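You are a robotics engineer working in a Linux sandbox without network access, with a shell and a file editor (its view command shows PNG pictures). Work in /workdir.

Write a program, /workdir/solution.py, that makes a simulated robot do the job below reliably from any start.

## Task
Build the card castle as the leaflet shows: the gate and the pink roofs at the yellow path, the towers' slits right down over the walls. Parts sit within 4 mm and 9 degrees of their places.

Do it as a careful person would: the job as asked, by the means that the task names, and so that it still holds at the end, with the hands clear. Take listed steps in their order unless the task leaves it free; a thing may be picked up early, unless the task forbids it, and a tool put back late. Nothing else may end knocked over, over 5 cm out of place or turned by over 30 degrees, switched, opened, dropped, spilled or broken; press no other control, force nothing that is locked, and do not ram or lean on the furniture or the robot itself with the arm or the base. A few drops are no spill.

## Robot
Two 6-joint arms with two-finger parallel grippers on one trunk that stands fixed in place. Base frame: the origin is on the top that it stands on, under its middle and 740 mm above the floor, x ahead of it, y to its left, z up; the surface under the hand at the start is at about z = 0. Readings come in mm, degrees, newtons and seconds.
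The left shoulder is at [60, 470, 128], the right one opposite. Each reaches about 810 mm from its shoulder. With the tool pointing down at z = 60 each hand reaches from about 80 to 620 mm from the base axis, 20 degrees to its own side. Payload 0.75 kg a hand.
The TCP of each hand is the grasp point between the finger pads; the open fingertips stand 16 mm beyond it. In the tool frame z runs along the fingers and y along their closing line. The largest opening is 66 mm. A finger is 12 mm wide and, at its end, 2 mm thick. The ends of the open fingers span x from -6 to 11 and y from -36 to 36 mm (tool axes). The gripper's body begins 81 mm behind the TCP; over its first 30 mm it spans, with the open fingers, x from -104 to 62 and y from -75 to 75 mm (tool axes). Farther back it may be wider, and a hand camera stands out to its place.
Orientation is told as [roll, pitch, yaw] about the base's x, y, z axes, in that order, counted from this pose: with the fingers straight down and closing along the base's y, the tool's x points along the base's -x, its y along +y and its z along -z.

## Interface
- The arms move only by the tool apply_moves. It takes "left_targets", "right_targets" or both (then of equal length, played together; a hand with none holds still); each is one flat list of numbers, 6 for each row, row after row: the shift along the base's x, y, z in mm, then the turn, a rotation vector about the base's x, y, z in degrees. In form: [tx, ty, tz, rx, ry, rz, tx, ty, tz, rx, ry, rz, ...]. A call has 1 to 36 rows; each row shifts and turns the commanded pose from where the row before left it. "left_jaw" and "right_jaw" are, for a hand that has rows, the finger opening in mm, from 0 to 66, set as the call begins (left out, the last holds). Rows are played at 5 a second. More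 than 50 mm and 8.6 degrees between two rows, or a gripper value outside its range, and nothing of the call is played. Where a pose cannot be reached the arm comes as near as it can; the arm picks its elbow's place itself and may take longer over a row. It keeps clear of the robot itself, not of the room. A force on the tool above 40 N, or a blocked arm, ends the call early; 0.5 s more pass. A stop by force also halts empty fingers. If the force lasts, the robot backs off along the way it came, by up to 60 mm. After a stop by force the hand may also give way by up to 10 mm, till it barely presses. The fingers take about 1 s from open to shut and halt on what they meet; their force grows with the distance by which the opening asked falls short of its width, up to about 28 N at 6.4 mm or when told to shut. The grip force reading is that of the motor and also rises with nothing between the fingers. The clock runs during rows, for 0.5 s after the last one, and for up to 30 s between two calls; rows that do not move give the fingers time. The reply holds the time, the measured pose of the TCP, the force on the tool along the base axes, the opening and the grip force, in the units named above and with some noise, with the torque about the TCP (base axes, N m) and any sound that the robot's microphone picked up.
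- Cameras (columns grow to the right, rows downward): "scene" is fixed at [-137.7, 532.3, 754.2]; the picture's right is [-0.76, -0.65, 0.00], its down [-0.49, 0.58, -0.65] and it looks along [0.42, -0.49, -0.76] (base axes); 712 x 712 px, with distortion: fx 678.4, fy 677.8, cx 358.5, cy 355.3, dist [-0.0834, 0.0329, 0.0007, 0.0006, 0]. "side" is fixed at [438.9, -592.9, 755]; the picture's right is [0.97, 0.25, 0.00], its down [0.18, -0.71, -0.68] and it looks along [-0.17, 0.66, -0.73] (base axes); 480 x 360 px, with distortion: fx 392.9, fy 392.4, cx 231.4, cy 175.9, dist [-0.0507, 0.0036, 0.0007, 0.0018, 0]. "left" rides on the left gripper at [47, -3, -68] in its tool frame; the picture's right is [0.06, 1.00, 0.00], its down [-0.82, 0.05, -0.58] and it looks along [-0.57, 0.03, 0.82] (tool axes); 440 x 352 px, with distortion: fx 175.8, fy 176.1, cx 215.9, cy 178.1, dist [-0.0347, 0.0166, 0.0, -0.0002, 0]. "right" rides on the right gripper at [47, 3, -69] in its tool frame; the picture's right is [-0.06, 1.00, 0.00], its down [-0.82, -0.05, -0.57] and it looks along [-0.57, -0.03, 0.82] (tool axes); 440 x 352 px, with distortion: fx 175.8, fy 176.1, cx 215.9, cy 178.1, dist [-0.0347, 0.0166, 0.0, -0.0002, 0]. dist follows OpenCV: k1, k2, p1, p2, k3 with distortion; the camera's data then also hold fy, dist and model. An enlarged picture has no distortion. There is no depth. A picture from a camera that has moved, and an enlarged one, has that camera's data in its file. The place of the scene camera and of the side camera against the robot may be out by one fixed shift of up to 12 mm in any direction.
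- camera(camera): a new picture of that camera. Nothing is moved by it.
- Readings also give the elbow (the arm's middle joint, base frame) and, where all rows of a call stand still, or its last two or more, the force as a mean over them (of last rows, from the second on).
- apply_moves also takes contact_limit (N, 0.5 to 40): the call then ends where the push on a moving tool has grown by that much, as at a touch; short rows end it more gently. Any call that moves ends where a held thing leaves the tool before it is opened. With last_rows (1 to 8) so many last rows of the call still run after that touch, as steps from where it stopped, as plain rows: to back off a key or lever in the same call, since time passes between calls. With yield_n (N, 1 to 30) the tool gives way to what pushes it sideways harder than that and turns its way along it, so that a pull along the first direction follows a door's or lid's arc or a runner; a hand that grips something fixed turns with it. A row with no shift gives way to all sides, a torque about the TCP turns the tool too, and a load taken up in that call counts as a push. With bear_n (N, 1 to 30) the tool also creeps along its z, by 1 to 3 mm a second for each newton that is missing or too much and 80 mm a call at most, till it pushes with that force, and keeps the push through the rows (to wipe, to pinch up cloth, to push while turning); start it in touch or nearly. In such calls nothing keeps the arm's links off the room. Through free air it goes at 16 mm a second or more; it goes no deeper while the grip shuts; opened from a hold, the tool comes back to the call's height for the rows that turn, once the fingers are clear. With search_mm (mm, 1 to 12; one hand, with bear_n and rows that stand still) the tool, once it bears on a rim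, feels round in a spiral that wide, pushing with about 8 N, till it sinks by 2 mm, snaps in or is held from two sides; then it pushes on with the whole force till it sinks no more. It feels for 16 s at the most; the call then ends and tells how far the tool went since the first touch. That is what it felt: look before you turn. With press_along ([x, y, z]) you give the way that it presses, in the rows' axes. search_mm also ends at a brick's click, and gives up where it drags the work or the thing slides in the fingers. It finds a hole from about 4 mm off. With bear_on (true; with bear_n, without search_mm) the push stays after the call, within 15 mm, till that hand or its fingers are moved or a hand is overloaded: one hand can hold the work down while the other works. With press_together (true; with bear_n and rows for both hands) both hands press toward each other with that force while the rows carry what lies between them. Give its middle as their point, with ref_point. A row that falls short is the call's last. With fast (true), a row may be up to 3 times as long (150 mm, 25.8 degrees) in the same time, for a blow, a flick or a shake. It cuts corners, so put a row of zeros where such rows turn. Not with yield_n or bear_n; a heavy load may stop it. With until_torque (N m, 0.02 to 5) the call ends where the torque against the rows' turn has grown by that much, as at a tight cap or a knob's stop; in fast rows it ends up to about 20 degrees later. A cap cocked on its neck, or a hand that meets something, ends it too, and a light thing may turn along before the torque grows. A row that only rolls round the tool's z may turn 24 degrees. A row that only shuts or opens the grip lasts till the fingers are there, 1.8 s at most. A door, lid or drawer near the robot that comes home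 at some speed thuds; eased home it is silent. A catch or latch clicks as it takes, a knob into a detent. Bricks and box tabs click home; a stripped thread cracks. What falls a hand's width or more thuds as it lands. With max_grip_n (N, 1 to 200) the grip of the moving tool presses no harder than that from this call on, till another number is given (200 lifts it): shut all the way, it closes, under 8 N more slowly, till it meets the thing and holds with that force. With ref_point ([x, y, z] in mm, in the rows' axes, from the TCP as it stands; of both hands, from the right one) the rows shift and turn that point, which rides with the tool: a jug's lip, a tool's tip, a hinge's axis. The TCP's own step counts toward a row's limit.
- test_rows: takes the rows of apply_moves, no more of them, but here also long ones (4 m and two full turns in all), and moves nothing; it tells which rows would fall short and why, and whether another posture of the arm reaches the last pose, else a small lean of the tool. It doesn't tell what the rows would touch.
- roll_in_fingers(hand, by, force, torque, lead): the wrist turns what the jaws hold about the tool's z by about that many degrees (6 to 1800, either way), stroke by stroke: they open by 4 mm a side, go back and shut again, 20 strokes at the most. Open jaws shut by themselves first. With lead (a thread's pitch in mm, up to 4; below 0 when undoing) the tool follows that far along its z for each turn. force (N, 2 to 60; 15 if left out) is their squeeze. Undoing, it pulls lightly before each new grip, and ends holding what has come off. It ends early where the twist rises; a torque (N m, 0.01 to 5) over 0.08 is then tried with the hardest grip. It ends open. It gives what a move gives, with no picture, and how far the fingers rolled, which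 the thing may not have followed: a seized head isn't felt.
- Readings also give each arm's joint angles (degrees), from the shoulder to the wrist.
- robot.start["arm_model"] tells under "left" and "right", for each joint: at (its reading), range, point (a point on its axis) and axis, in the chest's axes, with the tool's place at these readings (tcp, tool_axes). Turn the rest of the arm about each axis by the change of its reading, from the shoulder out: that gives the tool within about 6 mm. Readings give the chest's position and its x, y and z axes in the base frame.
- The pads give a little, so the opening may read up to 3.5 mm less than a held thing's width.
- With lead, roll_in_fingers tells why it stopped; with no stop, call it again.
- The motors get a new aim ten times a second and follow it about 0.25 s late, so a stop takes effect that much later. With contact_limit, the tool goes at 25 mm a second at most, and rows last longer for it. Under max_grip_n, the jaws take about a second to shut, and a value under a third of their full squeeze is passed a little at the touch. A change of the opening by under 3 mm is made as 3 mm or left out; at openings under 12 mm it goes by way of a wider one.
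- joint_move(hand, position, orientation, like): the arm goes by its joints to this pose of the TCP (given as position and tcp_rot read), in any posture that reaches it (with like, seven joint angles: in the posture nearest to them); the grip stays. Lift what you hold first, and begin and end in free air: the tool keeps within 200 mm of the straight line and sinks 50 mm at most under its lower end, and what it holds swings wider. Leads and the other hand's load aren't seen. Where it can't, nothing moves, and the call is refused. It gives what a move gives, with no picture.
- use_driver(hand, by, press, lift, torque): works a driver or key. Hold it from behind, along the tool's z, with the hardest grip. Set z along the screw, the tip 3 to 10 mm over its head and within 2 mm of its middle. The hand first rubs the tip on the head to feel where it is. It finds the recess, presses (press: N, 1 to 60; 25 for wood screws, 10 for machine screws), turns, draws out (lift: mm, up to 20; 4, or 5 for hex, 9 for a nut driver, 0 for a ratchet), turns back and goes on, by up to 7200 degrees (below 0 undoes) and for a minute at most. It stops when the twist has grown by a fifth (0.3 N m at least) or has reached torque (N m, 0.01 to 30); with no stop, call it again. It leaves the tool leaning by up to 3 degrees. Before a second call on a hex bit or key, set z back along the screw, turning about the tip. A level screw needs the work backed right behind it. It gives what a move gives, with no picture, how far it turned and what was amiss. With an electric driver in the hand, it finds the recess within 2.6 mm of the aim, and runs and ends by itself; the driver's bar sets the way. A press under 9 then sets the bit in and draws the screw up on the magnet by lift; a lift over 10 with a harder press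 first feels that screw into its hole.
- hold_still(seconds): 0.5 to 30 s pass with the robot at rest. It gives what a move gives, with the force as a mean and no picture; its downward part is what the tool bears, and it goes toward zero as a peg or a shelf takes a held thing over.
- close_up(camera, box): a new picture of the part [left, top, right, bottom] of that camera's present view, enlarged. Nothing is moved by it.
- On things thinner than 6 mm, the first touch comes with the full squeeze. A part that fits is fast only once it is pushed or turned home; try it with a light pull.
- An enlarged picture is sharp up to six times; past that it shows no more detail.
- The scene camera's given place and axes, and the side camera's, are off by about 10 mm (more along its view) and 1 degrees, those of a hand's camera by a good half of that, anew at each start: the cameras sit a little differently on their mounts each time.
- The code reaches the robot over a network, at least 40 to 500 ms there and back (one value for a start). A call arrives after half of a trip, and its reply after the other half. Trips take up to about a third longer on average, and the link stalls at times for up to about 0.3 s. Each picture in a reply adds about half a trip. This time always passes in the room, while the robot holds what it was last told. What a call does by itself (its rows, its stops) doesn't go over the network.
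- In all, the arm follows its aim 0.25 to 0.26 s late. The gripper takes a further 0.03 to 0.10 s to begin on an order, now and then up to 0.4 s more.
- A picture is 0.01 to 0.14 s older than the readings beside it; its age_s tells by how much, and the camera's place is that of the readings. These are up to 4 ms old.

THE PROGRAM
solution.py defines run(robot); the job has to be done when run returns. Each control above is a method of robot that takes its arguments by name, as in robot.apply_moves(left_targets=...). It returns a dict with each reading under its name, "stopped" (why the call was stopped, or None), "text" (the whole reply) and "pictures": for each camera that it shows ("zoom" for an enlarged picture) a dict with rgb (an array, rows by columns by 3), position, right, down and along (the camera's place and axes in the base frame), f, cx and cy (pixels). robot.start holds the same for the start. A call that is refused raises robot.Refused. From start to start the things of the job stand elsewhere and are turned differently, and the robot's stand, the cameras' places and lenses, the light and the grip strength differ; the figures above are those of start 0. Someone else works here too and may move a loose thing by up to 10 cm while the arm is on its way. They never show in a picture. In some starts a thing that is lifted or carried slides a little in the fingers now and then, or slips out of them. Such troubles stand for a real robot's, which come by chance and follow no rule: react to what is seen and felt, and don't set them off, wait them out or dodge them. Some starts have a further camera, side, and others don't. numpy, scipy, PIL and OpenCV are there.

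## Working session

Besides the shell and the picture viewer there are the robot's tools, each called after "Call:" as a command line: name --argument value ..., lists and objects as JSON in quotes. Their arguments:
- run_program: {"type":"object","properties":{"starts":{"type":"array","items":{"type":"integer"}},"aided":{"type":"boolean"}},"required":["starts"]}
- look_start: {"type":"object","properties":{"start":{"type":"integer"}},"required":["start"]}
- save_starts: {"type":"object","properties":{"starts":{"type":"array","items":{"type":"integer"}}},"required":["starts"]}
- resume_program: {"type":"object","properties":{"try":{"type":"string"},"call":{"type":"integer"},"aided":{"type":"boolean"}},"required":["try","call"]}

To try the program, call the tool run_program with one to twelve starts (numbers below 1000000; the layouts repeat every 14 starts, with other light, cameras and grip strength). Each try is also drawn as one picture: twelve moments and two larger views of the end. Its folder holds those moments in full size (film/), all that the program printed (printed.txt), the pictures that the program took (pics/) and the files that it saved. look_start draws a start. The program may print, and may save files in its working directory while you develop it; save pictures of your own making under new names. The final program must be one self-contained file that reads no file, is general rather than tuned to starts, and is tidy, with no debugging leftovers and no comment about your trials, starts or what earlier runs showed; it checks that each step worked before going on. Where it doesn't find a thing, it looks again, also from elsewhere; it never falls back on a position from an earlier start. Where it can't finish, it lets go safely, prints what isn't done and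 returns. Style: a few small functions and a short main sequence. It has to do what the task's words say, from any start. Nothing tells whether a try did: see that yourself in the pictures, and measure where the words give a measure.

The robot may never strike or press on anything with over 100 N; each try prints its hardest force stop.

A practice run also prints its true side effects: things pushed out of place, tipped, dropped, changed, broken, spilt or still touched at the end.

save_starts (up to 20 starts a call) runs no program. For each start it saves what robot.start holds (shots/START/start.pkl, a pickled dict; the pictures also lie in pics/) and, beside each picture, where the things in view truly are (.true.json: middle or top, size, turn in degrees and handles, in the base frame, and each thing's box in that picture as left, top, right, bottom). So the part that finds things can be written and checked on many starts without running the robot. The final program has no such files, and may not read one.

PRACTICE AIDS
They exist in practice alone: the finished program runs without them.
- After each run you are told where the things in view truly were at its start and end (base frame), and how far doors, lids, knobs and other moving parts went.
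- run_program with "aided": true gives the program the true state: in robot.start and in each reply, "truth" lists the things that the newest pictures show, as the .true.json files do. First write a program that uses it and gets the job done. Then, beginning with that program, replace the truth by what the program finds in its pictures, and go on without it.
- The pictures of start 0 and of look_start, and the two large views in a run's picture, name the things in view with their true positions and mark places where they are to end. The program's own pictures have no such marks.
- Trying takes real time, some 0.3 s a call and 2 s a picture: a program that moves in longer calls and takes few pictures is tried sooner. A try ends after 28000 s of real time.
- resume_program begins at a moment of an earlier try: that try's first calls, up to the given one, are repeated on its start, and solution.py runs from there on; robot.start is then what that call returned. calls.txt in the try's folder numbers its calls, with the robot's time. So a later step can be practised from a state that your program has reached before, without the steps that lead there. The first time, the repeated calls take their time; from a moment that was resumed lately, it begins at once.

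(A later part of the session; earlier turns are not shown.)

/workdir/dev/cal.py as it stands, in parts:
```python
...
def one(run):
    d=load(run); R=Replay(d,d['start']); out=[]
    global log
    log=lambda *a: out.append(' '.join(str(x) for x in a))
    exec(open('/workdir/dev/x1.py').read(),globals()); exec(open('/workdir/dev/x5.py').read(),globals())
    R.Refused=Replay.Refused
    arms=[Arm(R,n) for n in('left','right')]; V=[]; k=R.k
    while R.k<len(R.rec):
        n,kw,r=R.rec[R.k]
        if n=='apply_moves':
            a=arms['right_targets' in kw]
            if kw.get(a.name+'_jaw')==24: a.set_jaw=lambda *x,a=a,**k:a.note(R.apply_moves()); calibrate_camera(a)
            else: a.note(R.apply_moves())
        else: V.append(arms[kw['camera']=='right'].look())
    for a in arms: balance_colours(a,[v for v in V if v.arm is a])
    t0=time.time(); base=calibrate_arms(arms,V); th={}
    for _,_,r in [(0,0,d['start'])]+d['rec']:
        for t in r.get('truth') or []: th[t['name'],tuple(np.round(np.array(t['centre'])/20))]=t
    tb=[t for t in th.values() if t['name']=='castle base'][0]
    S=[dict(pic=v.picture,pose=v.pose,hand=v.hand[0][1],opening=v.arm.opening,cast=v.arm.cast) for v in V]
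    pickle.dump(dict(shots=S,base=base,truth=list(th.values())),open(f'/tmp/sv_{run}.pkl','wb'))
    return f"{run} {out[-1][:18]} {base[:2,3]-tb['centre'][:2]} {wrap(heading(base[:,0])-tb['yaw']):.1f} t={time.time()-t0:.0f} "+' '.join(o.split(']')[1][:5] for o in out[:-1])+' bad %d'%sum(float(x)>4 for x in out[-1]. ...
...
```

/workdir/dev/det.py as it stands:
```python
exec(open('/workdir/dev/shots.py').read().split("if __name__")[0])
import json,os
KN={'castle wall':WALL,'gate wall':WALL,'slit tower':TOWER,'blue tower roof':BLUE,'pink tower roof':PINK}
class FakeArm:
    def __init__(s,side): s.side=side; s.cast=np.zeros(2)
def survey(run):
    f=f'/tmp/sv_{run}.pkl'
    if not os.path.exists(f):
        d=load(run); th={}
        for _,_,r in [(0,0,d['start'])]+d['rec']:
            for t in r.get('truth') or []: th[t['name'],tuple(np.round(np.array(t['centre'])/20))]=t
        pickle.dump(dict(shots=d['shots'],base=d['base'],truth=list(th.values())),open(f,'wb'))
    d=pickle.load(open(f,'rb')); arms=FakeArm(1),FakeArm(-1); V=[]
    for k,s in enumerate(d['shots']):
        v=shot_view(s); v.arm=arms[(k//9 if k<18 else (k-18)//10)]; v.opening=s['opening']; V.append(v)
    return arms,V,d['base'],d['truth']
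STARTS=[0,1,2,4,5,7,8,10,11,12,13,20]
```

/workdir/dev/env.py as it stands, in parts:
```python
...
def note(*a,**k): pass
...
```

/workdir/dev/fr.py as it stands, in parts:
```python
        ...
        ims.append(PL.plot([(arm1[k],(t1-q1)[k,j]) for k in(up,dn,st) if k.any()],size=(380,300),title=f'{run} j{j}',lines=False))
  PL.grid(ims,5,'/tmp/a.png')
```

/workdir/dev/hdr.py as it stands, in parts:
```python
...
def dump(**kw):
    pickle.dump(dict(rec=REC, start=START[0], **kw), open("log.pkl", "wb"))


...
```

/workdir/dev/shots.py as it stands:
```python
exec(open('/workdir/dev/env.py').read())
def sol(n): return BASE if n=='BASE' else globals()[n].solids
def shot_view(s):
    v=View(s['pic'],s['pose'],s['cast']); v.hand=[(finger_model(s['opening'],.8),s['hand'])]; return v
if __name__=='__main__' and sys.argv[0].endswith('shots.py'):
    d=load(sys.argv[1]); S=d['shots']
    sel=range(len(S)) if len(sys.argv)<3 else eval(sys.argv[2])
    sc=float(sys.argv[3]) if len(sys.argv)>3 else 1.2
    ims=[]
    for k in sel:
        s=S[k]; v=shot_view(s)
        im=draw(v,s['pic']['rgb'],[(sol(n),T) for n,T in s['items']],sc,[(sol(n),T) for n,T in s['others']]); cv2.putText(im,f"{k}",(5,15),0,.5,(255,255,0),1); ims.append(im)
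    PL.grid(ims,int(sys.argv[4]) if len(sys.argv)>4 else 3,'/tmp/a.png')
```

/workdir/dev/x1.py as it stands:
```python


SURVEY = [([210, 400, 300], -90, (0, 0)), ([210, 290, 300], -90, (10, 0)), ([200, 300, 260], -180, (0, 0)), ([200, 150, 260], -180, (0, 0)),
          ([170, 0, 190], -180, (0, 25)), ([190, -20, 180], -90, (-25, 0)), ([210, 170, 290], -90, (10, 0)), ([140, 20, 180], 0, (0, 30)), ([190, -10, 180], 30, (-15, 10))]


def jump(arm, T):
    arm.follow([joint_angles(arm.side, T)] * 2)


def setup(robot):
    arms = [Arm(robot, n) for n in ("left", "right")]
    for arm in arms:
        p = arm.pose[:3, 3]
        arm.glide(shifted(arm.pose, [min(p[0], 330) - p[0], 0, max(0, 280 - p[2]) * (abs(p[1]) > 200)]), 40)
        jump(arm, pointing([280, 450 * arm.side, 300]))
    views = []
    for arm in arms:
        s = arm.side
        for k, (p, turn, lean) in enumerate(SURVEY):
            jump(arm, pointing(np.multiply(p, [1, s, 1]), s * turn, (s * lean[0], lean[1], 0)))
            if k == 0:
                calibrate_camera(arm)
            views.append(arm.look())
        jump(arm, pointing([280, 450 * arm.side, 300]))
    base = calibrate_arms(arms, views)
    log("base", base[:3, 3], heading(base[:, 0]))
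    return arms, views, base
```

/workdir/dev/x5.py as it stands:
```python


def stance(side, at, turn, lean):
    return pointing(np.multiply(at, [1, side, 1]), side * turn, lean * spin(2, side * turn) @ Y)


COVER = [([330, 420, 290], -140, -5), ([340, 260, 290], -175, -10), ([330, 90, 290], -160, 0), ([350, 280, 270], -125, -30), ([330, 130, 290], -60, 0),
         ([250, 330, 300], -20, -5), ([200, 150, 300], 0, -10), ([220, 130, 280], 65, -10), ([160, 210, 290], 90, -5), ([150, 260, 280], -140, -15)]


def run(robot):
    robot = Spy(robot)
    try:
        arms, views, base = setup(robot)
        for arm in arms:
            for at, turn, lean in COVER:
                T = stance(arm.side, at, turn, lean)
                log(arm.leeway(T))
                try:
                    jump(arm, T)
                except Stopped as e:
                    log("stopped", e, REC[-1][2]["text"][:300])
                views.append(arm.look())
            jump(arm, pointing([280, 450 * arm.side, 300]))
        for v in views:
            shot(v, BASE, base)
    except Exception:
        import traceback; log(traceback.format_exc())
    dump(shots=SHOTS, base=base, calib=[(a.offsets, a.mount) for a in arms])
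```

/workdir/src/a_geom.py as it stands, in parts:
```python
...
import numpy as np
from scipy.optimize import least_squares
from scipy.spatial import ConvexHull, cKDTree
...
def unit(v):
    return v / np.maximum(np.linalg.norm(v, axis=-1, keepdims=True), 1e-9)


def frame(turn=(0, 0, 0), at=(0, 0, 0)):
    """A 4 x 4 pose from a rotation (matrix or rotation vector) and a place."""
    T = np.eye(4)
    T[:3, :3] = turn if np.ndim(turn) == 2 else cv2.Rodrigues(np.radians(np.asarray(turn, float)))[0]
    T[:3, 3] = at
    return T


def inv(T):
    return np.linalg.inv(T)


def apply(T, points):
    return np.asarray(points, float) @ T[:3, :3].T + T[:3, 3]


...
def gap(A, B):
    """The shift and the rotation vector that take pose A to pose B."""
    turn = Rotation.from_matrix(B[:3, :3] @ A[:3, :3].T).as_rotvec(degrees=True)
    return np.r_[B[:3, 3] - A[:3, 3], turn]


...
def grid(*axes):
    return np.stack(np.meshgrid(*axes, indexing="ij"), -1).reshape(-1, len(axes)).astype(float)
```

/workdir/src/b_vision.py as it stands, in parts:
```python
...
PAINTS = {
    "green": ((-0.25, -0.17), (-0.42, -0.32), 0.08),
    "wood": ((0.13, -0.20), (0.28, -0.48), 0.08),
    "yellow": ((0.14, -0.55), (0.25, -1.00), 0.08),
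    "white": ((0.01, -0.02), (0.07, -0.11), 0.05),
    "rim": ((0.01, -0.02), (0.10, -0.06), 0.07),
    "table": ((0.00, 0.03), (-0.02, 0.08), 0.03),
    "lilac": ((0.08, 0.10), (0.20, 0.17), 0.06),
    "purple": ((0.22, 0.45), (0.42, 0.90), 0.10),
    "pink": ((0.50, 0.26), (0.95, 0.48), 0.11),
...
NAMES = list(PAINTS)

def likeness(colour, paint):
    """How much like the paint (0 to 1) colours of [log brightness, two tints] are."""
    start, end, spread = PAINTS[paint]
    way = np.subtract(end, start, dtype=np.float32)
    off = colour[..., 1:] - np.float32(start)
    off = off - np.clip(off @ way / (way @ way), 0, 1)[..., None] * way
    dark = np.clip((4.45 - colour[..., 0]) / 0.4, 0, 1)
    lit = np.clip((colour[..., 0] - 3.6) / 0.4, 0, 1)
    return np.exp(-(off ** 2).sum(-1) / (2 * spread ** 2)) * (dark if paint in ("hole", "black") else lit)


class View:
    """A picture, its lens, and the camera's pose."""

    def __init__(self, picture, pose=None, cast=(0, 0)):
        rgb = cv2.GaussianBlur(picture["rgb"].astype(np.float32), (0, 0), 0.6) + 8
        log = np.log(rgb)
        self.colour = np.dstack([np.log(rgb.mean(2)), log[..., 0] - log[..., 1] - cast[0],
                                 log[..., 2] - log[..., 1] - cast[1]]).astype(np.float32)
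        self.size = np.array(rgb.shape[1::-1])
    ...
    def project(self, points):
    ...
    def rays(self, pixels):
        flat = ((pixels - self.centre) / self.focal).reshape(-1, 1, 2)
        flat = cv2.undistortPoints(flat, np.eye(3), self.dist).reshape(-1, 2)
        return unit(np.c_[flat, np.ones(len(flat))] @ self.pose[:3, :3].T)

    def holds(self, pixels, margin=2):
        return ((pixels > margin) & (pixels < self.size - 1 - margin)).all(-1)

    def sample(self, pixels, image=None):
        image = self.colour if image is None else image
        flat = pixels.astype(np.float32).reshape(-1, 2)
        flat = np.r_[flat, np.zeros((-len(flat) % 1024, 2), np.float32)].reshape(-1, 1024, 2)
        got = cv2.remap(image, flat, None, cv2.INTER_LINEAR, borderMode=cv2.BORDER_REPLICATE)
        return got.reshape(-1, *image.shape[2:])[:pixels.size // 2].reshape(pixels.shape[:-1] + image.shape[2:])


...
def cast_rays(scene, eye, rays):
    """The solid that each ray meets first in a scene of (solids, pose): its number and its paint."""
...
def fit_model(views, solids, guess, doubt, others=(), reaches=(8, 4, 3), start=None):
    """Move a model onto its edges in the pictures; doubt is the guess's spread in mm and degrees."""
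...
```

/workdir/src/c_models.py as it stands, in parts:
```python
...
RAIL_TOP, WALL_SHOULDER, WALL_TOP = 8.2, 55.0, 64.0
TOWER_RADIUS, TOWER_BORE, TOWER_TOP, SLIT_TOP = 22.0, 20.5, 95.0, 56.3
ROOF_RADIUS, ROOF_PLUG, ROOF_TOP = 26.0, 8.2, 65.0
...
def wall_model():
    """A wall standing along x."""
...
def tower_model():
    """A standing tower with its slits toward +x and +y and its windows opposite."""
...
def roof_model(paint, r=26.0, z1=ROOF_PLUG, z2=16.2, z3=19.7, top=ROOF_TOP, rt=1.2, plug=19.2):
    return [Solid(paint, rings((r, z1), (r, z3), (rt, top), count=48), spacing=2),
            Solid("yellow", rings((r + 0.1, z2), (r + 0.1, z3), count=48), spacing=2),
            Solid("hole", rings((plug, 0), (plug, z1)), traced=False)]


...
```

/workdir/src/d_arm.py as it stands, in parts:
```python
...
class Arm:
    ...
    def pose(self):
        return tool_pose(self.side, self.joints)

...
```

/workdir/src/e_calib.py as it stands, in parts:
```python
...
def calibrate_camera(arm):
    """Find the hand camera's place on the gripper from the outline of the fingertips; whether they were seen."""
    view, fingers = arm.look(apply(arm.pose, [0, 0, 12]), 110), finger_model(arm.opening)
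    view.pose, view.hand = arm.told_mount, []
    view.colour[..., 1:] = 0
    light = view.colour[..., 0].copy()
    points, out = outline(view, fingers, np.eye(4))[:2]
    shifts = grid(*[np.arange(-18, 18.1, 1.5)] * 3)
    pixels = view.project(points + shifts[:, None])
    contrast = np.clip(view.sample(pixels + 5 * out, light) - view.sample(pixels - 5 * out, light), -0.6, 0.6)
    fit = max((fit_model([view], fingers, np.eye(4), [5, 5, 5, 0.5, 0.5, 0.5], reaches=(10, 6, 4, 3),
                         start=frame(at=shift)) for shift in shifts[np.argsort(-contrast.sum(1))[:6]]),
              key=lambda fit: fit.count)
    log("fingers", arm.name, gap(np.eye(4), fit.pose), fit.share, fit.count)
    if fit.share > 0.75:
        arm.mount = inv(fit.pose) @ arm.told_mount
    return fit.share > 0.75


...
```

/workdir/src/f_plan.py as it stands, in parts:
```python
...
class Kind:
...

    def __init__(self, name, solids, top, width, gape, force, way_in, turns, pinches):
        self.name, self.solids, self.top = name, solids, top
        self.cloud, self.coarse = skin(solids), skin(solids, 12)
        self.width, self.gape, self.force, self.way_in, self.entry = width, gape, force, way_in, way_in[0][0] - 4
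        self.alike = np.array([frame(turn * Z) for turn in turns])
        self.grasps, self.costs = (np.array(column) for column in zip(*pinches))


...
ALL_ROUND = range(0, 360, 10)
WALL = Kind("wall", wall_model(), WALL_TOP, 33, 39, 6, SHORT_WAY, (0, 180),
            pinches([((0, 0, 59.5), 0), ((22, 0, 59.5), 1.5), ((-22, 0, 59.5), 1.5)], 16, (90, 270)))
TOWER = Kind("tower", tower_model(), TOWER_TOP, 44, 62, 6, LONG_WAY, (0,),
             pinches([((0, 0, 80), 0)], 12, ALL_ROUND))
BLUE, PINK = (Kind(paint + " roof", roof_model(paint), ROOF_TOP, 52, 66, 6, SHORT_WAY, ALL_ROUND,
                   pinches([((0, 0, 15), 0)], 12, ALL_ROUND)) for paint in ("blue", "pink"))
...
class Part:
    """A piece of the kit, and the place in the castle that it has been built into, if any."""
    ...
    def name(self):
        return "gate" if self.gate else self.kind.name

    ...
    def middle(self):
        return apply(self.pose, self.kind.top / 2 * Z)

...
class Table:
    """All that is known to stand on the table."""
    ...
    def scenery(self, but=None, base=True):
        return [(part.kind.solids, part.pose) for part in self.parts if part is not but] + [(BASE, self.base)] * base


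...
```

```bash
cd /workdir; python3 - <<'EOF'
p='src/e_calib.py'; s=open(p).read()
s=s.replace("shifts = grid(*[np.arange(-18, 18.1, 1.5)] * 3)","shifts = grid(np.arange(-18, 19, 1.5), np.arange(-15, 16, 1.5), np.arange(-27, 28, 1.5))").replace("0.75","0.8")
open(p,'w').write(s)
p='dev/cal.py'; s=open(p).read()
s=s.replace("a.set_jaw=lambda *x,a=a,**k:a.note(R.apply_moves()); calibrate_camera(a)","R.k+=2; a.note(R.apply_moves()); calibrate_camera(a)").replace("Pool(3)","Pool(2)")
open(p,'w').write(s)
EOF
time OMP_NUM_THREADS=1 python3 dev/cal.py
cat > dev/st.py <<'EOF'
exec(open('/workdir/dev/det.py').read())
from multiprocessing import Pool
def true_table(V,base,T):
    tb=Table(); tb.base=base; t=[t for t in T if t['name']=='castle base'][0]; fix=base@inv(frame(t['yaw']*Z,[*t['centre'][:2],0]))
    for t in T:
        K=KN.get(t['name'])
        if K and t['tilt']<2: tb.parts.append(Part(K,fix@frame(t['yaw']*Z,np.array(t['centre'])-K.top/2*Z),t['name'][0]=='g'))
    return tb
def one(s):
    arms,V,base,T=survey(f'017_start{s}'); tb=true_table(V,base,T); out={}; errs=[]
    for p in tb.parts:
        W=[v for v in V if v.holds(v.project(p.middle),30) and v.project(p.middle)[1]<140]
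        f=max([fit_model(W,p.kind.solids,p.pose@frame(a*Z),[6,6,4,1,1,3],tb.scenery(but=p),(4,3)) for a in((0,90,180,270) if p.kind is TOWER else (0,))],key=lambda f:f.count)
        errs.append((p.kind.name[0],len(W),round(f.share,2),np.linalg.norm(gap(p.pose,f.pose)[:3]).round(),round(gap(p.pose,f.pose)[5]))); p.pose=f.pose
        for v in W:
            g=fit_model([v],p.kind.solids,p.pose,[2,2,2,1,1,1],tb.scenery(but=p),(4,3))
            if g.share<.6 or g.count<25: continue
            px=np.unique(v.project(apply(g.pose,p.kind.coarse)).round(),axis=0); px=px[v.holds(px)&(px[:,1]<150)]
            if not len(px): continue
            pa=[cast_rays([(p.kind.solids,g.pose)]+tb.scenery(but=p),v.eye,v.rays(px+o)) for o in([0,0],[1.5,0],[-1.5,0],[0,1.5],[0,-1.5])]
            ok=np.all([q[1]==pa[0][1] for q in pa],0)&(pa[0][0]>=0)&(pa[0][0]<len(p.kind.solids))
            for k in set(pa[0][1][ok]): out.setdefault(NAMES[k],[]).append(v.sample(px[ok&(pa[0][1]==k)]))
    return {k:np.concatenate(x) for k,x in out.items()},errs
if __name__=='__main__':
    with Pool(2) as P: R=P.map(one,STARTS)
    pickle.dump(R,open('/tmp/st.pkl','wb'))
    for s,(o,e) in zip(STARTS,R): print(s,' '.join('%s%d:%.1f/%d/%d'%x for x in e))
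    for k in R[0][0]:
        C=np.concatenate([o[k] for o,e in R if k in o]); print(k,len(C),*[np.percentile(C[:,i],[3,25,50,75,97]) for i in range(3)],np.percentile(likeness(C,k),[10,25,50]))
EOF
time OMP_NUM_THREADS=1 python3 dev/st.py
```

```text
017_start0 calibration 38 31  [ 3.21 -0.46] 0.2 t=10  0.94  0.97 bad 0
017_start1 calibration 38 33  [-2.96  0.05] 0.2 t=10  0.99  0.99 bad 0
017_start2 calibration 38 30  [4.1  2.15] 0.2 t=13  1.0   1.0  bad 0
017_start4 calibration 38 32  [3.63 0.45] 0.2 t=9  0.98  1.0  bad 0
017_start5 calibration 38 33  [0.45 1.39] 0.5 t=10  0.99  0.95 bad 0
017_start7 calibration 38 33  [-6.75 -0.5 ] 0.1 t=10  0.98  0.98 bad 0
017_start8 calibration 38 33  [0.45 0.31] -0.1 t=10  1.0   0.90 bad 0
017_start10 calibration 38 32  [-3.05 -2.71] -1.1 t=12  0.95  0.99 bad 0
017_start11 calibration 38 32  [-0.97  0.47] -0.3 t=9  0.96  1.0  bad 0
017_start12 calibration 38 32  [-3.52 -0.08] -0.4 t=11  0.97  0.97 bad 0
017_start13 calibration 38 33  [ 0.12 -3.55] -1.3 t=13  0.96  0.98 bad 0
017_start20 calibration 38 27  [-5.26  0.48] 0.2 t=9  0.95  1.0  bad 0
0 w8:0.6/3/0 t5:0.9/3/0 p9:0.9/2/0 w10:0.7/3/0 t7:0.7/2/90 p11:0.9/2/0 w12:0.7/3/-1 b7:0.8/2/0 w7:0.5/4/0 t7:0.8/2/0
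1 w9:0.7/2/0 t10:0.7/1/180 p7:0.8/2/0 w7:0.7/1/0 t12:0.7/1/-90 p7:0.9/3/0 w8:0.7/1/0 b7:0.7/3/0 w7:0.7/2/0 b8:0.8/3/0
2 w8:0.7/2/0 t11:0.7/3/-90 p6:0.8/1/0 w9:0.7/2/0 p6:0.9/1/0 w7:0.6/2/0 t11:0.8/1/-1 b5:0.8/1/0 w6:0.7/4/0 b9:0.8/2/0
4 w9:0.6/1/0 p6:0.7/3/0 w9:0.7/3/0 t11:0.7/1/-1 p8:0.8/2/0 w8:0.7/2/0 t10:0.7/1/-1 b6:0.7/2/0 w7:0.6/1/0 t10:0.7/1/0
5 w9:0.6/1/0 t7:0.8/2/0 p6:0.7/2/0 w6:0.8/1/0 t10:0.8/1/-2 w8:0.8/1/0 b5:0.7/1/0 w8:0.6/0/0 b8:0.7/2/0
7 w11:0.5/1/0 t4:0.7/2/0 p9:0.8/1/0 w11:0.6/3/0 t4:0.8/1/0 p8:0.9/0/0 w8:0.6/1/0 t7:0.8/1/0 b8:0.8/1/0 w9:0.6/2/0 b9:0.9/2/0
8 w9:0.6/2/0 t8:0.8/1/-90 p6:0.8/1/0 w7:0.6/2/1 t12:0.7/1/-1 p9:0.9/2/0 w9:0.6/2/0 t11:0.8/2/0 w9:0.6/2/0 t9:0.8/2/1 b8:0.8/1/0
10 w7:0.6/1/0 t10:0.9/3/0 w7:0.7/1/0 t10:0.8/1/0 p6:0.8/3/0 w9:0.7/1/0 b6:0.7/3/0 w7:0.6/2/0 t9:0.9/3/1 b7:0.8/2/0
11 w7:0.7/1/0 t8:0.8/1/0 p8:0.8/1/0 w9:0.8/1/0 t10:0.8/1/0 p7:0.9/2/0 w8:0.8/1/0 t11:0.8/0/0 b6:0.7/2/0 w6:0.7/1/0 t8:0.8/1/0 b7:0.8/1/0
12 w9:0.5/1/0 w6:0.7/1/0 t12:0.7/1/-90 p7:0.9/2/0 w8:0.7/2/-1 b8:0.7/1/0 w8:0.6/0/0 b9:0.8/2/0
13 w7:0.7/0/0 t9:0.8/2/0 p7:0.7/2/0 w6:0.7/2/0 p8:0.9/1/0 w7:0.7/1/0 t11:0.9/1/0 b5:0.7/2/0 w6:0.7/1/-1 t7:0.8/1/0 b9:0.8/1/0
20 w8:0.6/3/0 t9:0.8/3/0 p7:0.8/1/0 w8:0.8/3/0 t11:0.8/2/1 p8:0.9/2/0 w8:0.7/3/0 t13:0.8/1/0 w8:0.6/3/0 t10:0.8/2/0 b7:0.8/2/0
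lilac 6750 [4.21 4.61 4.75 4.87 5.05] [0.09 0.12 0.13 0.15 0.27] [-0.26  0.    0.06  0.09  0.12] [0.   0.14 0.68]
hole 8973 [2.7  3.17 3.45 3.74 4.29] [0.11 0.18 0.21 0.26 0.37] [-0.52 -0.34 -0.27 -0.23 -0.12] [0.59 0.81 0.92]
white 11752 [4.52 4.83 4.96 5.07 5.23] [0.01 0.04 0.06 0.08 0.12] [-0.1  -0.05 -0.03 -0.01  0.02] [0.54 0.66 0.76]
purple 64 [4.19 4.31 4.38 4.48 5.07] [-0.    0.12  0.15  0.18  0.22] [-0.04  0.33  0.43  0.5   0.56] [0.   0.32 0.62]
pink 6866 [4.66 4.93 5.05 5.14 5.28] [0.47 0.54 0.56 0.57 0.59] [0.19 0.26 0.28 0.29 0.3 ] [0.91 0.97 0.99]
blue 5751 [4.57 4.83 4.96 5.06 5.21] [-0.44 -0.41 -0.39 -0.38 -0.26] [0.19 0.25 0.26 0.26 0.28] [0.88 0.94 0.96]
real	1m23.274s
user	2m30.967s
sys	0m5.265s

real	0m34.688s
user	0m55.643s
sys	0m0.415s
```

```bash
cd /workdir; python3 - <<'EOF'
p='src/b_vision.py'; s=open(p).read()
s=s.replace('"white": ((0.01, -0.02), (0.07, -0.11), 0.05)','"white": ((0.03, -0.01), (0.08, -0.08), 0.045)')
s=s.replace('"lilac": ((0.08, 0.10), (0.20, 0.17), 0.06)','"lilac": ((0.13, 0.04), (0.13, 0.15), 0.05)')
s=s.replace('"purple": ((0.22, 0.45), (0.42, 0.90), 0.10)','"purple": ((0.15, 0.38), (0.42, 0.90), 0.10)')
open(p,'w').write(s)
EOF
cat > dev/d1.py <<'EOF'
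exec(open('/workdir/dev/det.py').read())
CELL=6.0
AX=[np.arange(-96,481,CELL),np.arange(-480,481,CELL),np.arange(0,175,CELL)]
def votes(views):
    cells=grid(*AX).astype(np.float32); tot=np.zeros((len(cells),6),np.float32)
    for v in views:
        px=v.project(cells); idx=np.flatnonzero(v.holds(px)&((cells-v.eye)@v.pose[:3,2]>50))
        L=lambda *p: np.max([likeness(v.colour,q) for q in p],0)
        bg=cv2.erode(L('table','wood','green')*(v.colour[...,0]>4.6),np.ones((3,3)))
        im=np.dstack([L('lilac'),L('white','hole','purple'),L('blue'),L('pink'),bg,1+0*bg])*v.clear[...,None]
        tot[idx]+=im[px[idx,1].round().astype(int),px[idx,0].round().astype(int)]
    return tot.reshape(*map(len,AX),6)
def clear(arms,V):
    for a in arms:
        W=[v for v in V if v.arm is a]
        m=cv2.erode((np.percentile([v.colour[...,0] for v in W],85,axis=0)>4.55).astype(np.uint8),np.ones((7,7)))
        for v in W: v.clear=m
if __name__=='__main__':
  ims=[]
  for s in eval(sys.argv[1]):
    arms,V,base,T=survey(f'017_start{s}'); clear(arms,V); t0=time.time(); t=votes(V); print(time.time()-t0)
    n=t[...,5:]+1; m=t[...,:4]/n; free=t[...,4:5]
    g=lambda a:cv2.resize((np.clip(a[::-1,::-1],0,1)*255).astype(np.uint8),None,fx=2.7,fy=2.7,interpolation=0)[...,None].repeat(3,2)
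    occ=m*0.5**free
    ims+=[g(m[:,:,7,0]),g(occ[:,:,7,0]),g(m[:,:,5,1]),g(occ[:,:,5,1])]
  ims.append(cv2.resize(V[0].clear*255,ims[0].shape[1::-1])[...,None].repeat(3,2)); ims.append(g(n[:,:,5,0]/20))
  PL.grid(ims,4,'/tmp/a.png')
EOF
python3 dev/d1.py "[1,12,7]"
```

```text
7.353991508483887
7.27613377571106
7.7872633934021
```

View /tmp/a.png

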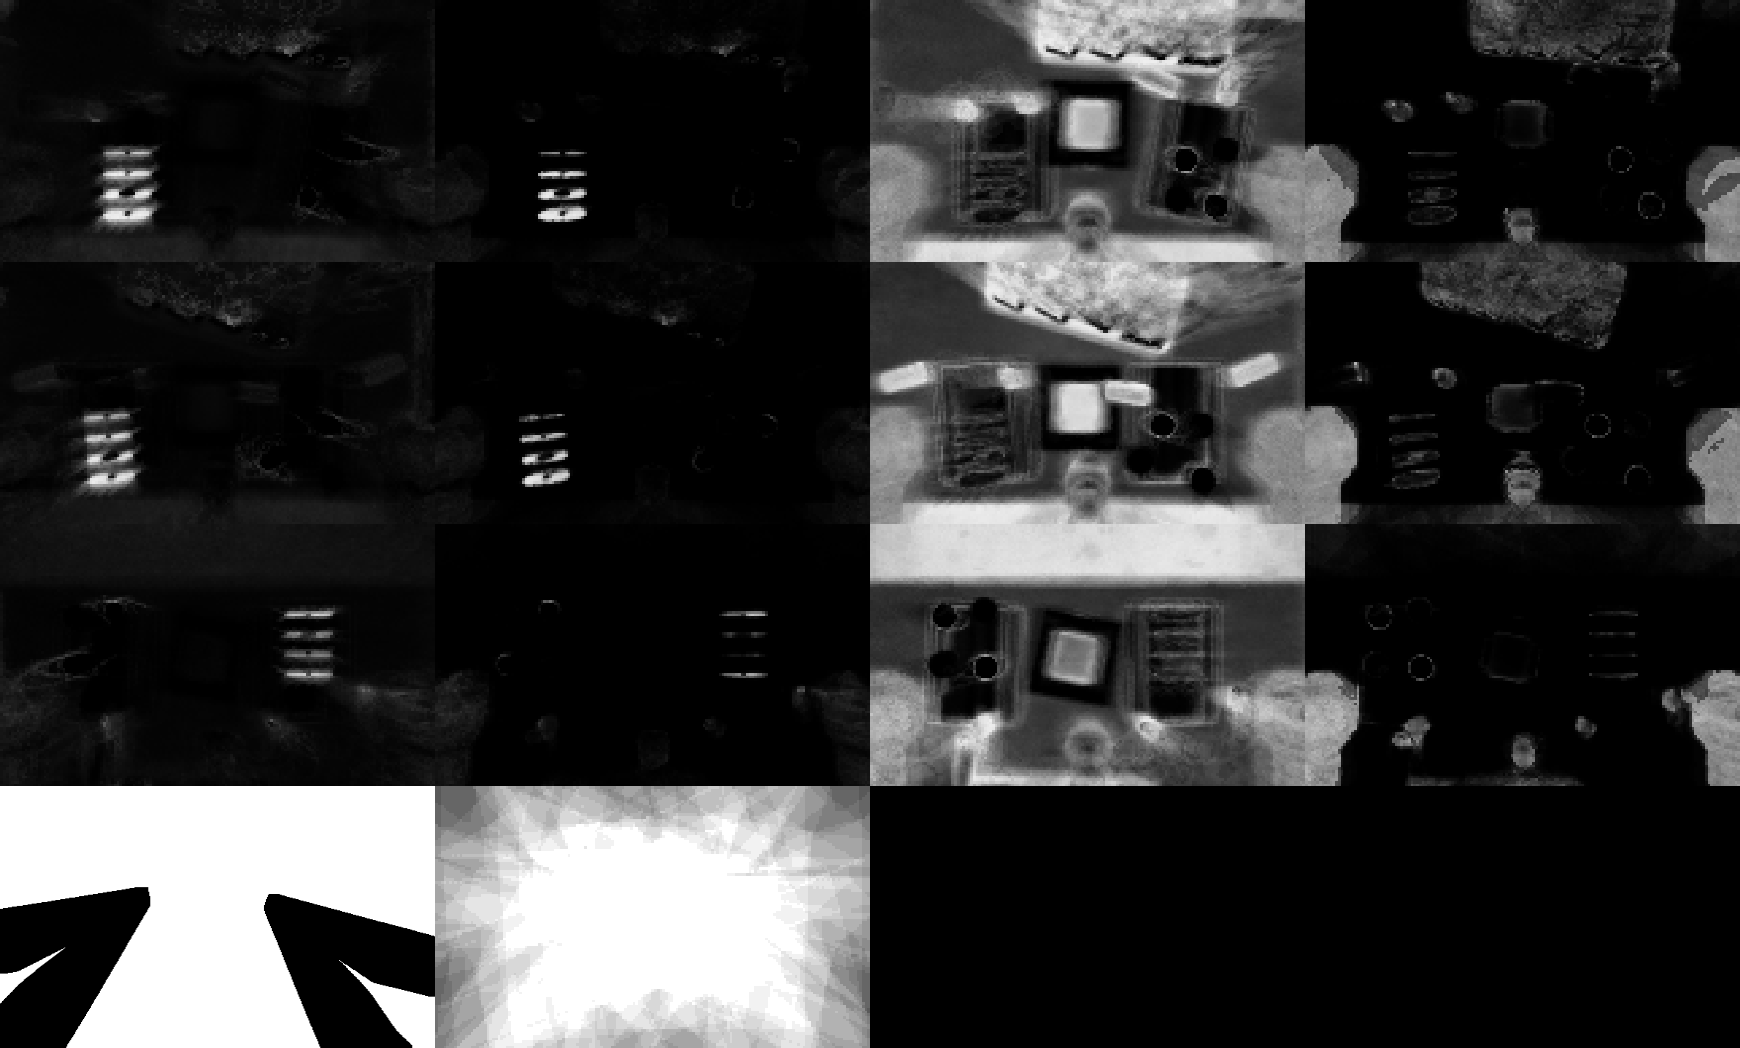

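```bash
cd /workdir; python3 - <<'EOF'
p='src/b_vision.py'; s=open(p).read()
s=s.replace('''    dark = np.clip((4.45''','''    spread = spread + 0.04 * (paint != "table") * np.clip((colour[..., 0] - 5.2) / 0.3, 0, 1)  # glare washes tints out
    dark = np.clip((4.45''')
open(p,'w').write(s)
p='src/f_plan.py'; s=open(p).read()
s=s.replace('''    def __init__(self, name, solids, top, width, gape, force, way_in, turns, pinches):
        self.name, self.solids, self.top = name, solids, top
''','''    def __init__(self, name, solids, paints, top, width, gape, force, way_in, turns, pinches):
        self.name, self.solids, self.paints, self.top = name, solids, paints, top
''')
s=s.replace('wall_model(), WALL_TOP','wall_model(), ("lilac",), WALL_TOP').replace('tower_model(), TOWER_TOP','tower_model(), ("white", "hole", "purple"), TOWER_TOP').replace('roof_model(paint), ROOF_TOP','roof_model(paint), (paint,), ROOF_TOP')
open(p,'w').write(s)
EOF
cat > src/f_see.py <<'EOF'


# ---------------------------------------------------------------- finding everything on the table

class Votes:
    """For points in the room over the table, the share of the pictures that show some paints there."""

    CELL, LOW, SHAPE = 6.0, np.array([-120.0, -510, -6]), np.array([101, 171, 32])

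    def __init__(self, views, channels):
        cells = (grid(*map(np.arange, self.SHAPE)) * self.CELL + self.LOW).astype(np.float32)
        sums = np.zeros((len(cells), len(channels) + 1), np.float32)
        for view in views:
            ahead = np.flatnonzero(unit(cells - np.float32(view.eye)) @ view.pose[:3, 2] > 0.5)
            column, row = np.clip(view.project(cells[ahead]).round().astype(int), 0, view.size - 1).T
            layers = [np.max([likeness(view.colour, paint) for paint in paints], axis=0) for paints in channels]
            sums[ahead] += (np.dstack([*layers, np.ones(view.size[::-1])]) * view.arm.clear[..., None])[row, column]
        shares = (sums[:, :-1] / (sums[:, -1:] + 1)).T.reshape(-1, *self.SHAPE)
        self.shares = dict(zip(channels, shares))

    def at(self, paints, points):
        index = np.moveaxis((points - self.LOW) / self.CELL, -1, 0)
        return map_coordinates(self.shares[paints], index, order=1)


def body_and_halo(kind):
    """Points inside a part and points a little way round it, from its middle."""
    hull = ConvexHull(kind.solids[0].corners if kind is not WALL else kind.coarse).equations
    points = grid(np.arange(-63, 64, 9), np.arange(-63, 64, 9), np.arange(-13, 110, 9))
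    out = (points @ hull[:, :3].T + hull[:, 3]).max(1)
    return [points[keep] - kind.top / 2 * Z for keep in (out < -1, (out > 5) & (out < 12))]


def likely_poses(votes, kind, count):
    """Poses at which the part's shape stands out best in the votes, found by a random search."""
    rng, (body, halo) = np.random.default_rng(0), body_and_halo(kind)
    share = votes.shares[kind.paints]
    salience = np.clip(gaussian_filter(share, 1.2) - gaussian_filter(share, 5), 0, None).ravel() ** 3
    cells = rng.choice(share.size, 2500, p=salience / salience.sum())
    places = np.transpose(np.unravel_index(cells, share.shape)) * votes.CELL + votes.LOW
    angles = rng.uniform(0, 360, (len(cells), 3))
    angles[:, 1] = np.choose(rng.integers(0, 3, len(cells)), [0, 90, angles[:, 1]])
    turns = Rotation.from_euler("ZXZ", angles, degrees=True).as_matrix()

    def merit(places, turns):
        inner, outer = (places[:, None] + points @ np.swapaxes(turns, 1, 2) for points in (body, halo))
        return (votes.at(kind.paints, inner) * (inner[..., 2] > -2)).mean(1) - votes.at(kind.paints, outer).mean(1)

    merits = merit(places, turns)
    for step in np.geomspace(8, 1.5, 8):
        order = np.argsort(-merits)
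        crowded = np.triu(np.linalg.norm(places[order[:600], None] - places[order[:600]], axis=2) < 25).sum(0) > 3
        best = order[:600][~crowded][:6 * count]
        places, turns = np.tile(places[best], (12, 1)), np.tile(turns[best], (12, 1, 1))
        steps = rng.normal(0, step, (len(places), 6)) * (np.arange(len(places)) >= len(best))[:, None]
        places, turns = places + 0.7 * steps[:, :3], Rotation.from_rotvec(1.3 * steps[:, 3:], True).as_matrix() @ turns
        merits = merit(places, turns)
    chosen = []
    for k in np.argsort(-merits):
        if len(chosen) < count and all(np.linalg.norm(places[k] - places[other]) > 25 for other in chosen):
            chosen.append(k)
    return [(frame(turns[k], places[k]) @ frame(at=-kind.top / 2 * Z), merits[k]) for k in chosen]
EOF
sed -i 's/^from scipy.optimize/from scipy.ndimage import gaussian_filter, map_coordinates\nfrom scipy.optimize/' src/a_geom.py
cat > dev/d2.py <<'EOF'
exec(open('/workdir/dev/det.py').read())
from multiprocessing import Pool
def clear(arms,V):
    for a in arms:
        W=[v for v in V if v.arm is a]
        m=np.pad((np.percentile([v.colour[1:-1,1:-1,0] for v in W],85,axis=0)>4.55).astype(np.float32),1)
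        a.clear=cv2.erode(m,np.ones((7,7)))
def one(s):
    arms,V,base,T=survey(f'017_start{s}'); clear(arms,V); t0=time.time()
    vo=Votes(V,[k.paints for k in(WALL,TOWER,BLUE,PINK)]); o=f"{s} votes {time.time()-t0:.0f}"
    for K,n in((WALL,6),(TOWER,10),(BLUE,3),(PINK,3)):
        t0=time.time(); C=likely_poses(vo,K,n); TT=[t for t in T if KN.get(t['name']) is K]
        o+=f"\n  {K.name[0]} {time.time()-t0:.1f}s"
        for P,m in C:
            p=Part(K,P); t=min(TT,key=lambda t:np.linalg.norm(t['centre']-p.middle)); e=np.linalg.norm(t['centre']-p.middle)
            o+=f" {m:.2f}"+(f"[{e:.0f},{min(p.tilt,180-p.tilt)-t['tilt']:.0f}]" if e<25 else "(%d,%d,%d)"%tuple(p.middle))
    return o
if __name__=='__main__':
    with Pool(2) as P: print(*P.map(one,eval(sys.argv[1])),sep='\n')
EOF
time OMP_NUM_THREADS=1 python3 dev/d2.py "[0,1,2,7,10,12]"
```

```text
0 votes 8
  w 0.6s nan(296,-301,53) nan(225,-228,81) nan(-88,478,165) nan(356,-296,19) nan(336,-219,73) nan(-106,-100,50)
  t 1.0s 0.48(180,-39,16) 0.46[14,2] 0.45(255,-62,17) 0.43(459,358,37) 0.43(232,-16,18) 0.43(452,-466,18) 0.42(457,19,38) 0.42(459,-50,39) 0.38(459,-65,13) 0.37(456,-158,18)
  b 0.2s 0.66[5,1] 0.62[6,7]
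  p 0.2s 0.67[4,11] 0.67[6,7]
1 votes 8
  w 0.6s nan(49,252,43) nan(-8,203,63) nan(-10,196,9) nan(206,261,31) nan(54,164,43) nan(-28,169,8)
  t 1.0s 0.48(171,14,16) 0.46(247,8,18) 0.45(220,-32,17) 0.42(221,26,20) 0.42[13,0] 0.42(170,-20,18) 0.41(193,30,9) 0.40(-99,64,38) 0.38(456,-489,142) 0.37(-99,-192,31)
  b 0.2s 0.64[4,6] 0.58[8,5]
  p 0.2s 0.66[6,16] 0.63[7,14]
2 votes 8
  w 0.5s nan(-32,258,5) nan[21,26] nan(134,225,55) nan(54,242,37) nan(-40,235,26) nan(100,187,75)
  t 0.6s 0.48(201,-21,17) 0.47(127,-38,16) 0.45(152,-62,18) 0.44[15,2] 0.44(182,-62,18) 0.44[21,15] 0.42(144,5,18) 0.42(459,-487,140) 0.39[15,2] 0.38[4,-1]
  b 0.2s 0.66[7,9] 0.58[12,8] 0.55[17,44]
  p 0.2s 0.64[9,12] 0.59[10,3]
7 votes 8
  w 0.6s nan(415,-51,5) nan(129,-228,39) nan(-82,142,159) nan[17,68] nan(186,-3,31) nan(-106,-124,32)
  t 0.8s 0.44(-100,167,155) 0.42(146,23,17) 0.41(-74,486,159) 0.39(-97,246,18) 0.38[15,14] 0.38(-100,79,19) 0.38(221,10,17) 0.37(147,53,18) 0.37(197,-10,18) 0.36(-98,155,17)
  b 0.2s 0.63[5,4] 0.60[9,12]
  p 0.2s 0.67[7,5] 0.67[25,23] 0.64[7,8]
10 votes 9
  w 0.4s nan(96,181,45) nan(21,251,33) nan(25,196,15) nan(134,183,61) nan(60,176,67) nan(7,157,20)
  t 0.7s 0.50(145,6,18) 0.49(-97,-351,18) 0.46(164,-43,17) 0.43(199,20,18) 0.42(195,-38,18) 0.42[17,2] 0.41(220,-153,18) 0.40(458,94,134) 0.39(-99,242,33) 0.39(-100,85,38)
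  b 0.2s 0.64[5,12] 0.60[6,9]
  p 0.2s 0.62[9,3] 0.61[5,-13] 0.60(133,-356,17)
12 votes 8
  w 0.3s nan(203,-63,114) nan(-8,209,51) nan(-16,256,9) nan(200,423,43) nan[17,85] nan(112,61,3)
  t 1.0s 0.51(122,33,17) 0.49(192,31,18) 0.48(459,-488,133) 0.45(139,-5,17) 0.45(-98,-257,37) 0.44(173,52,19) 0.44[12,-0] 0.44(171,-10,16) 0.44[25,15] 0.42(460,-70,16)
  b 0.2s 0.64[5,1] 0.61[7,13]
  p 0.2s 0.67[4,1] 0.67(30,-118,13) 0.64[8,9]/workdir/src/f_see.py:47: RuntimeWarning: Mean of empty slice.
  return (votes.at(kind.paints, inner) * (inner[..., 2] > -2)).mean(1) - votes.at(kind.paints, outer).mean(1)
numpy/_core/_methods.py:136: RuntimeWarning: invalid value encountered in divide
  ret = um.true_divide(
/workdir/src/f_see.py:47: RuntimeWarning: Mean of empty slice.
  return (votes.at(kind.paints, inner) * (inner[..., 2] > -2)).mean(1) - votes.at(kind.paints, outer).mean(1)
numpy/_core/_methods.py:136: RuntimeWarning: invalid value encountered in divide
  ret = um.true_divide(

real	0m35.311s
user	1m4.188s
sys	0m2.948s
```

```bash
cd /workdir; python3 - <<'EOF'
p='src/b_vision.py'; s=open(p).read()
a=s.index('def likeness'); b=s.index('class View')
s=s[:a]+'''def likeness(colour, paint):
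    """How much like the paint (0 to 1) colours of [log brightness, two tints] are."""
    start, end, spread = PAINTS[paint]
    way = np.subtract(end, start, dtype=np.float32)
    off = colour[..., 1:] - np.float32(start)
    off = off - np.clip(off @ way / (way @ way), 0, 1)[..., None] * way
    light = colour[..., 0]
    glare = np.clip((light - 5.2) / 0.25, 0, 1)  # it washes tints out
    fitting = (4.45 - light if paint in ("hole", "black") else light - 3.6) / 0.4
    fitting = np.clip(fitting, 0, 1) * (1 - glare * (paint == "table"))
    return np.exp(-(off ** 2).sum(-1) / (2 * (spread + 0.04 * glare) ** 2)) * fitting


'''+s[b:]
open(p,'w').write(s)
EOF
sed -i "s/bg=cv2.erode(.*/bg=cv2.erode(L('table','wood','green')*(1-L('white','lilac','hole')),np.ones((2,2)))/; s/occ=m\*0.5\*\*free/occ=m*np.exp(-6*free\/n)/" dev/d1.py; python3 dev/d1.py "[1,12,7,20]"
```

```text
11.39395523071289
12.058898210525513
11.623231410980225
8.759410858154297
```

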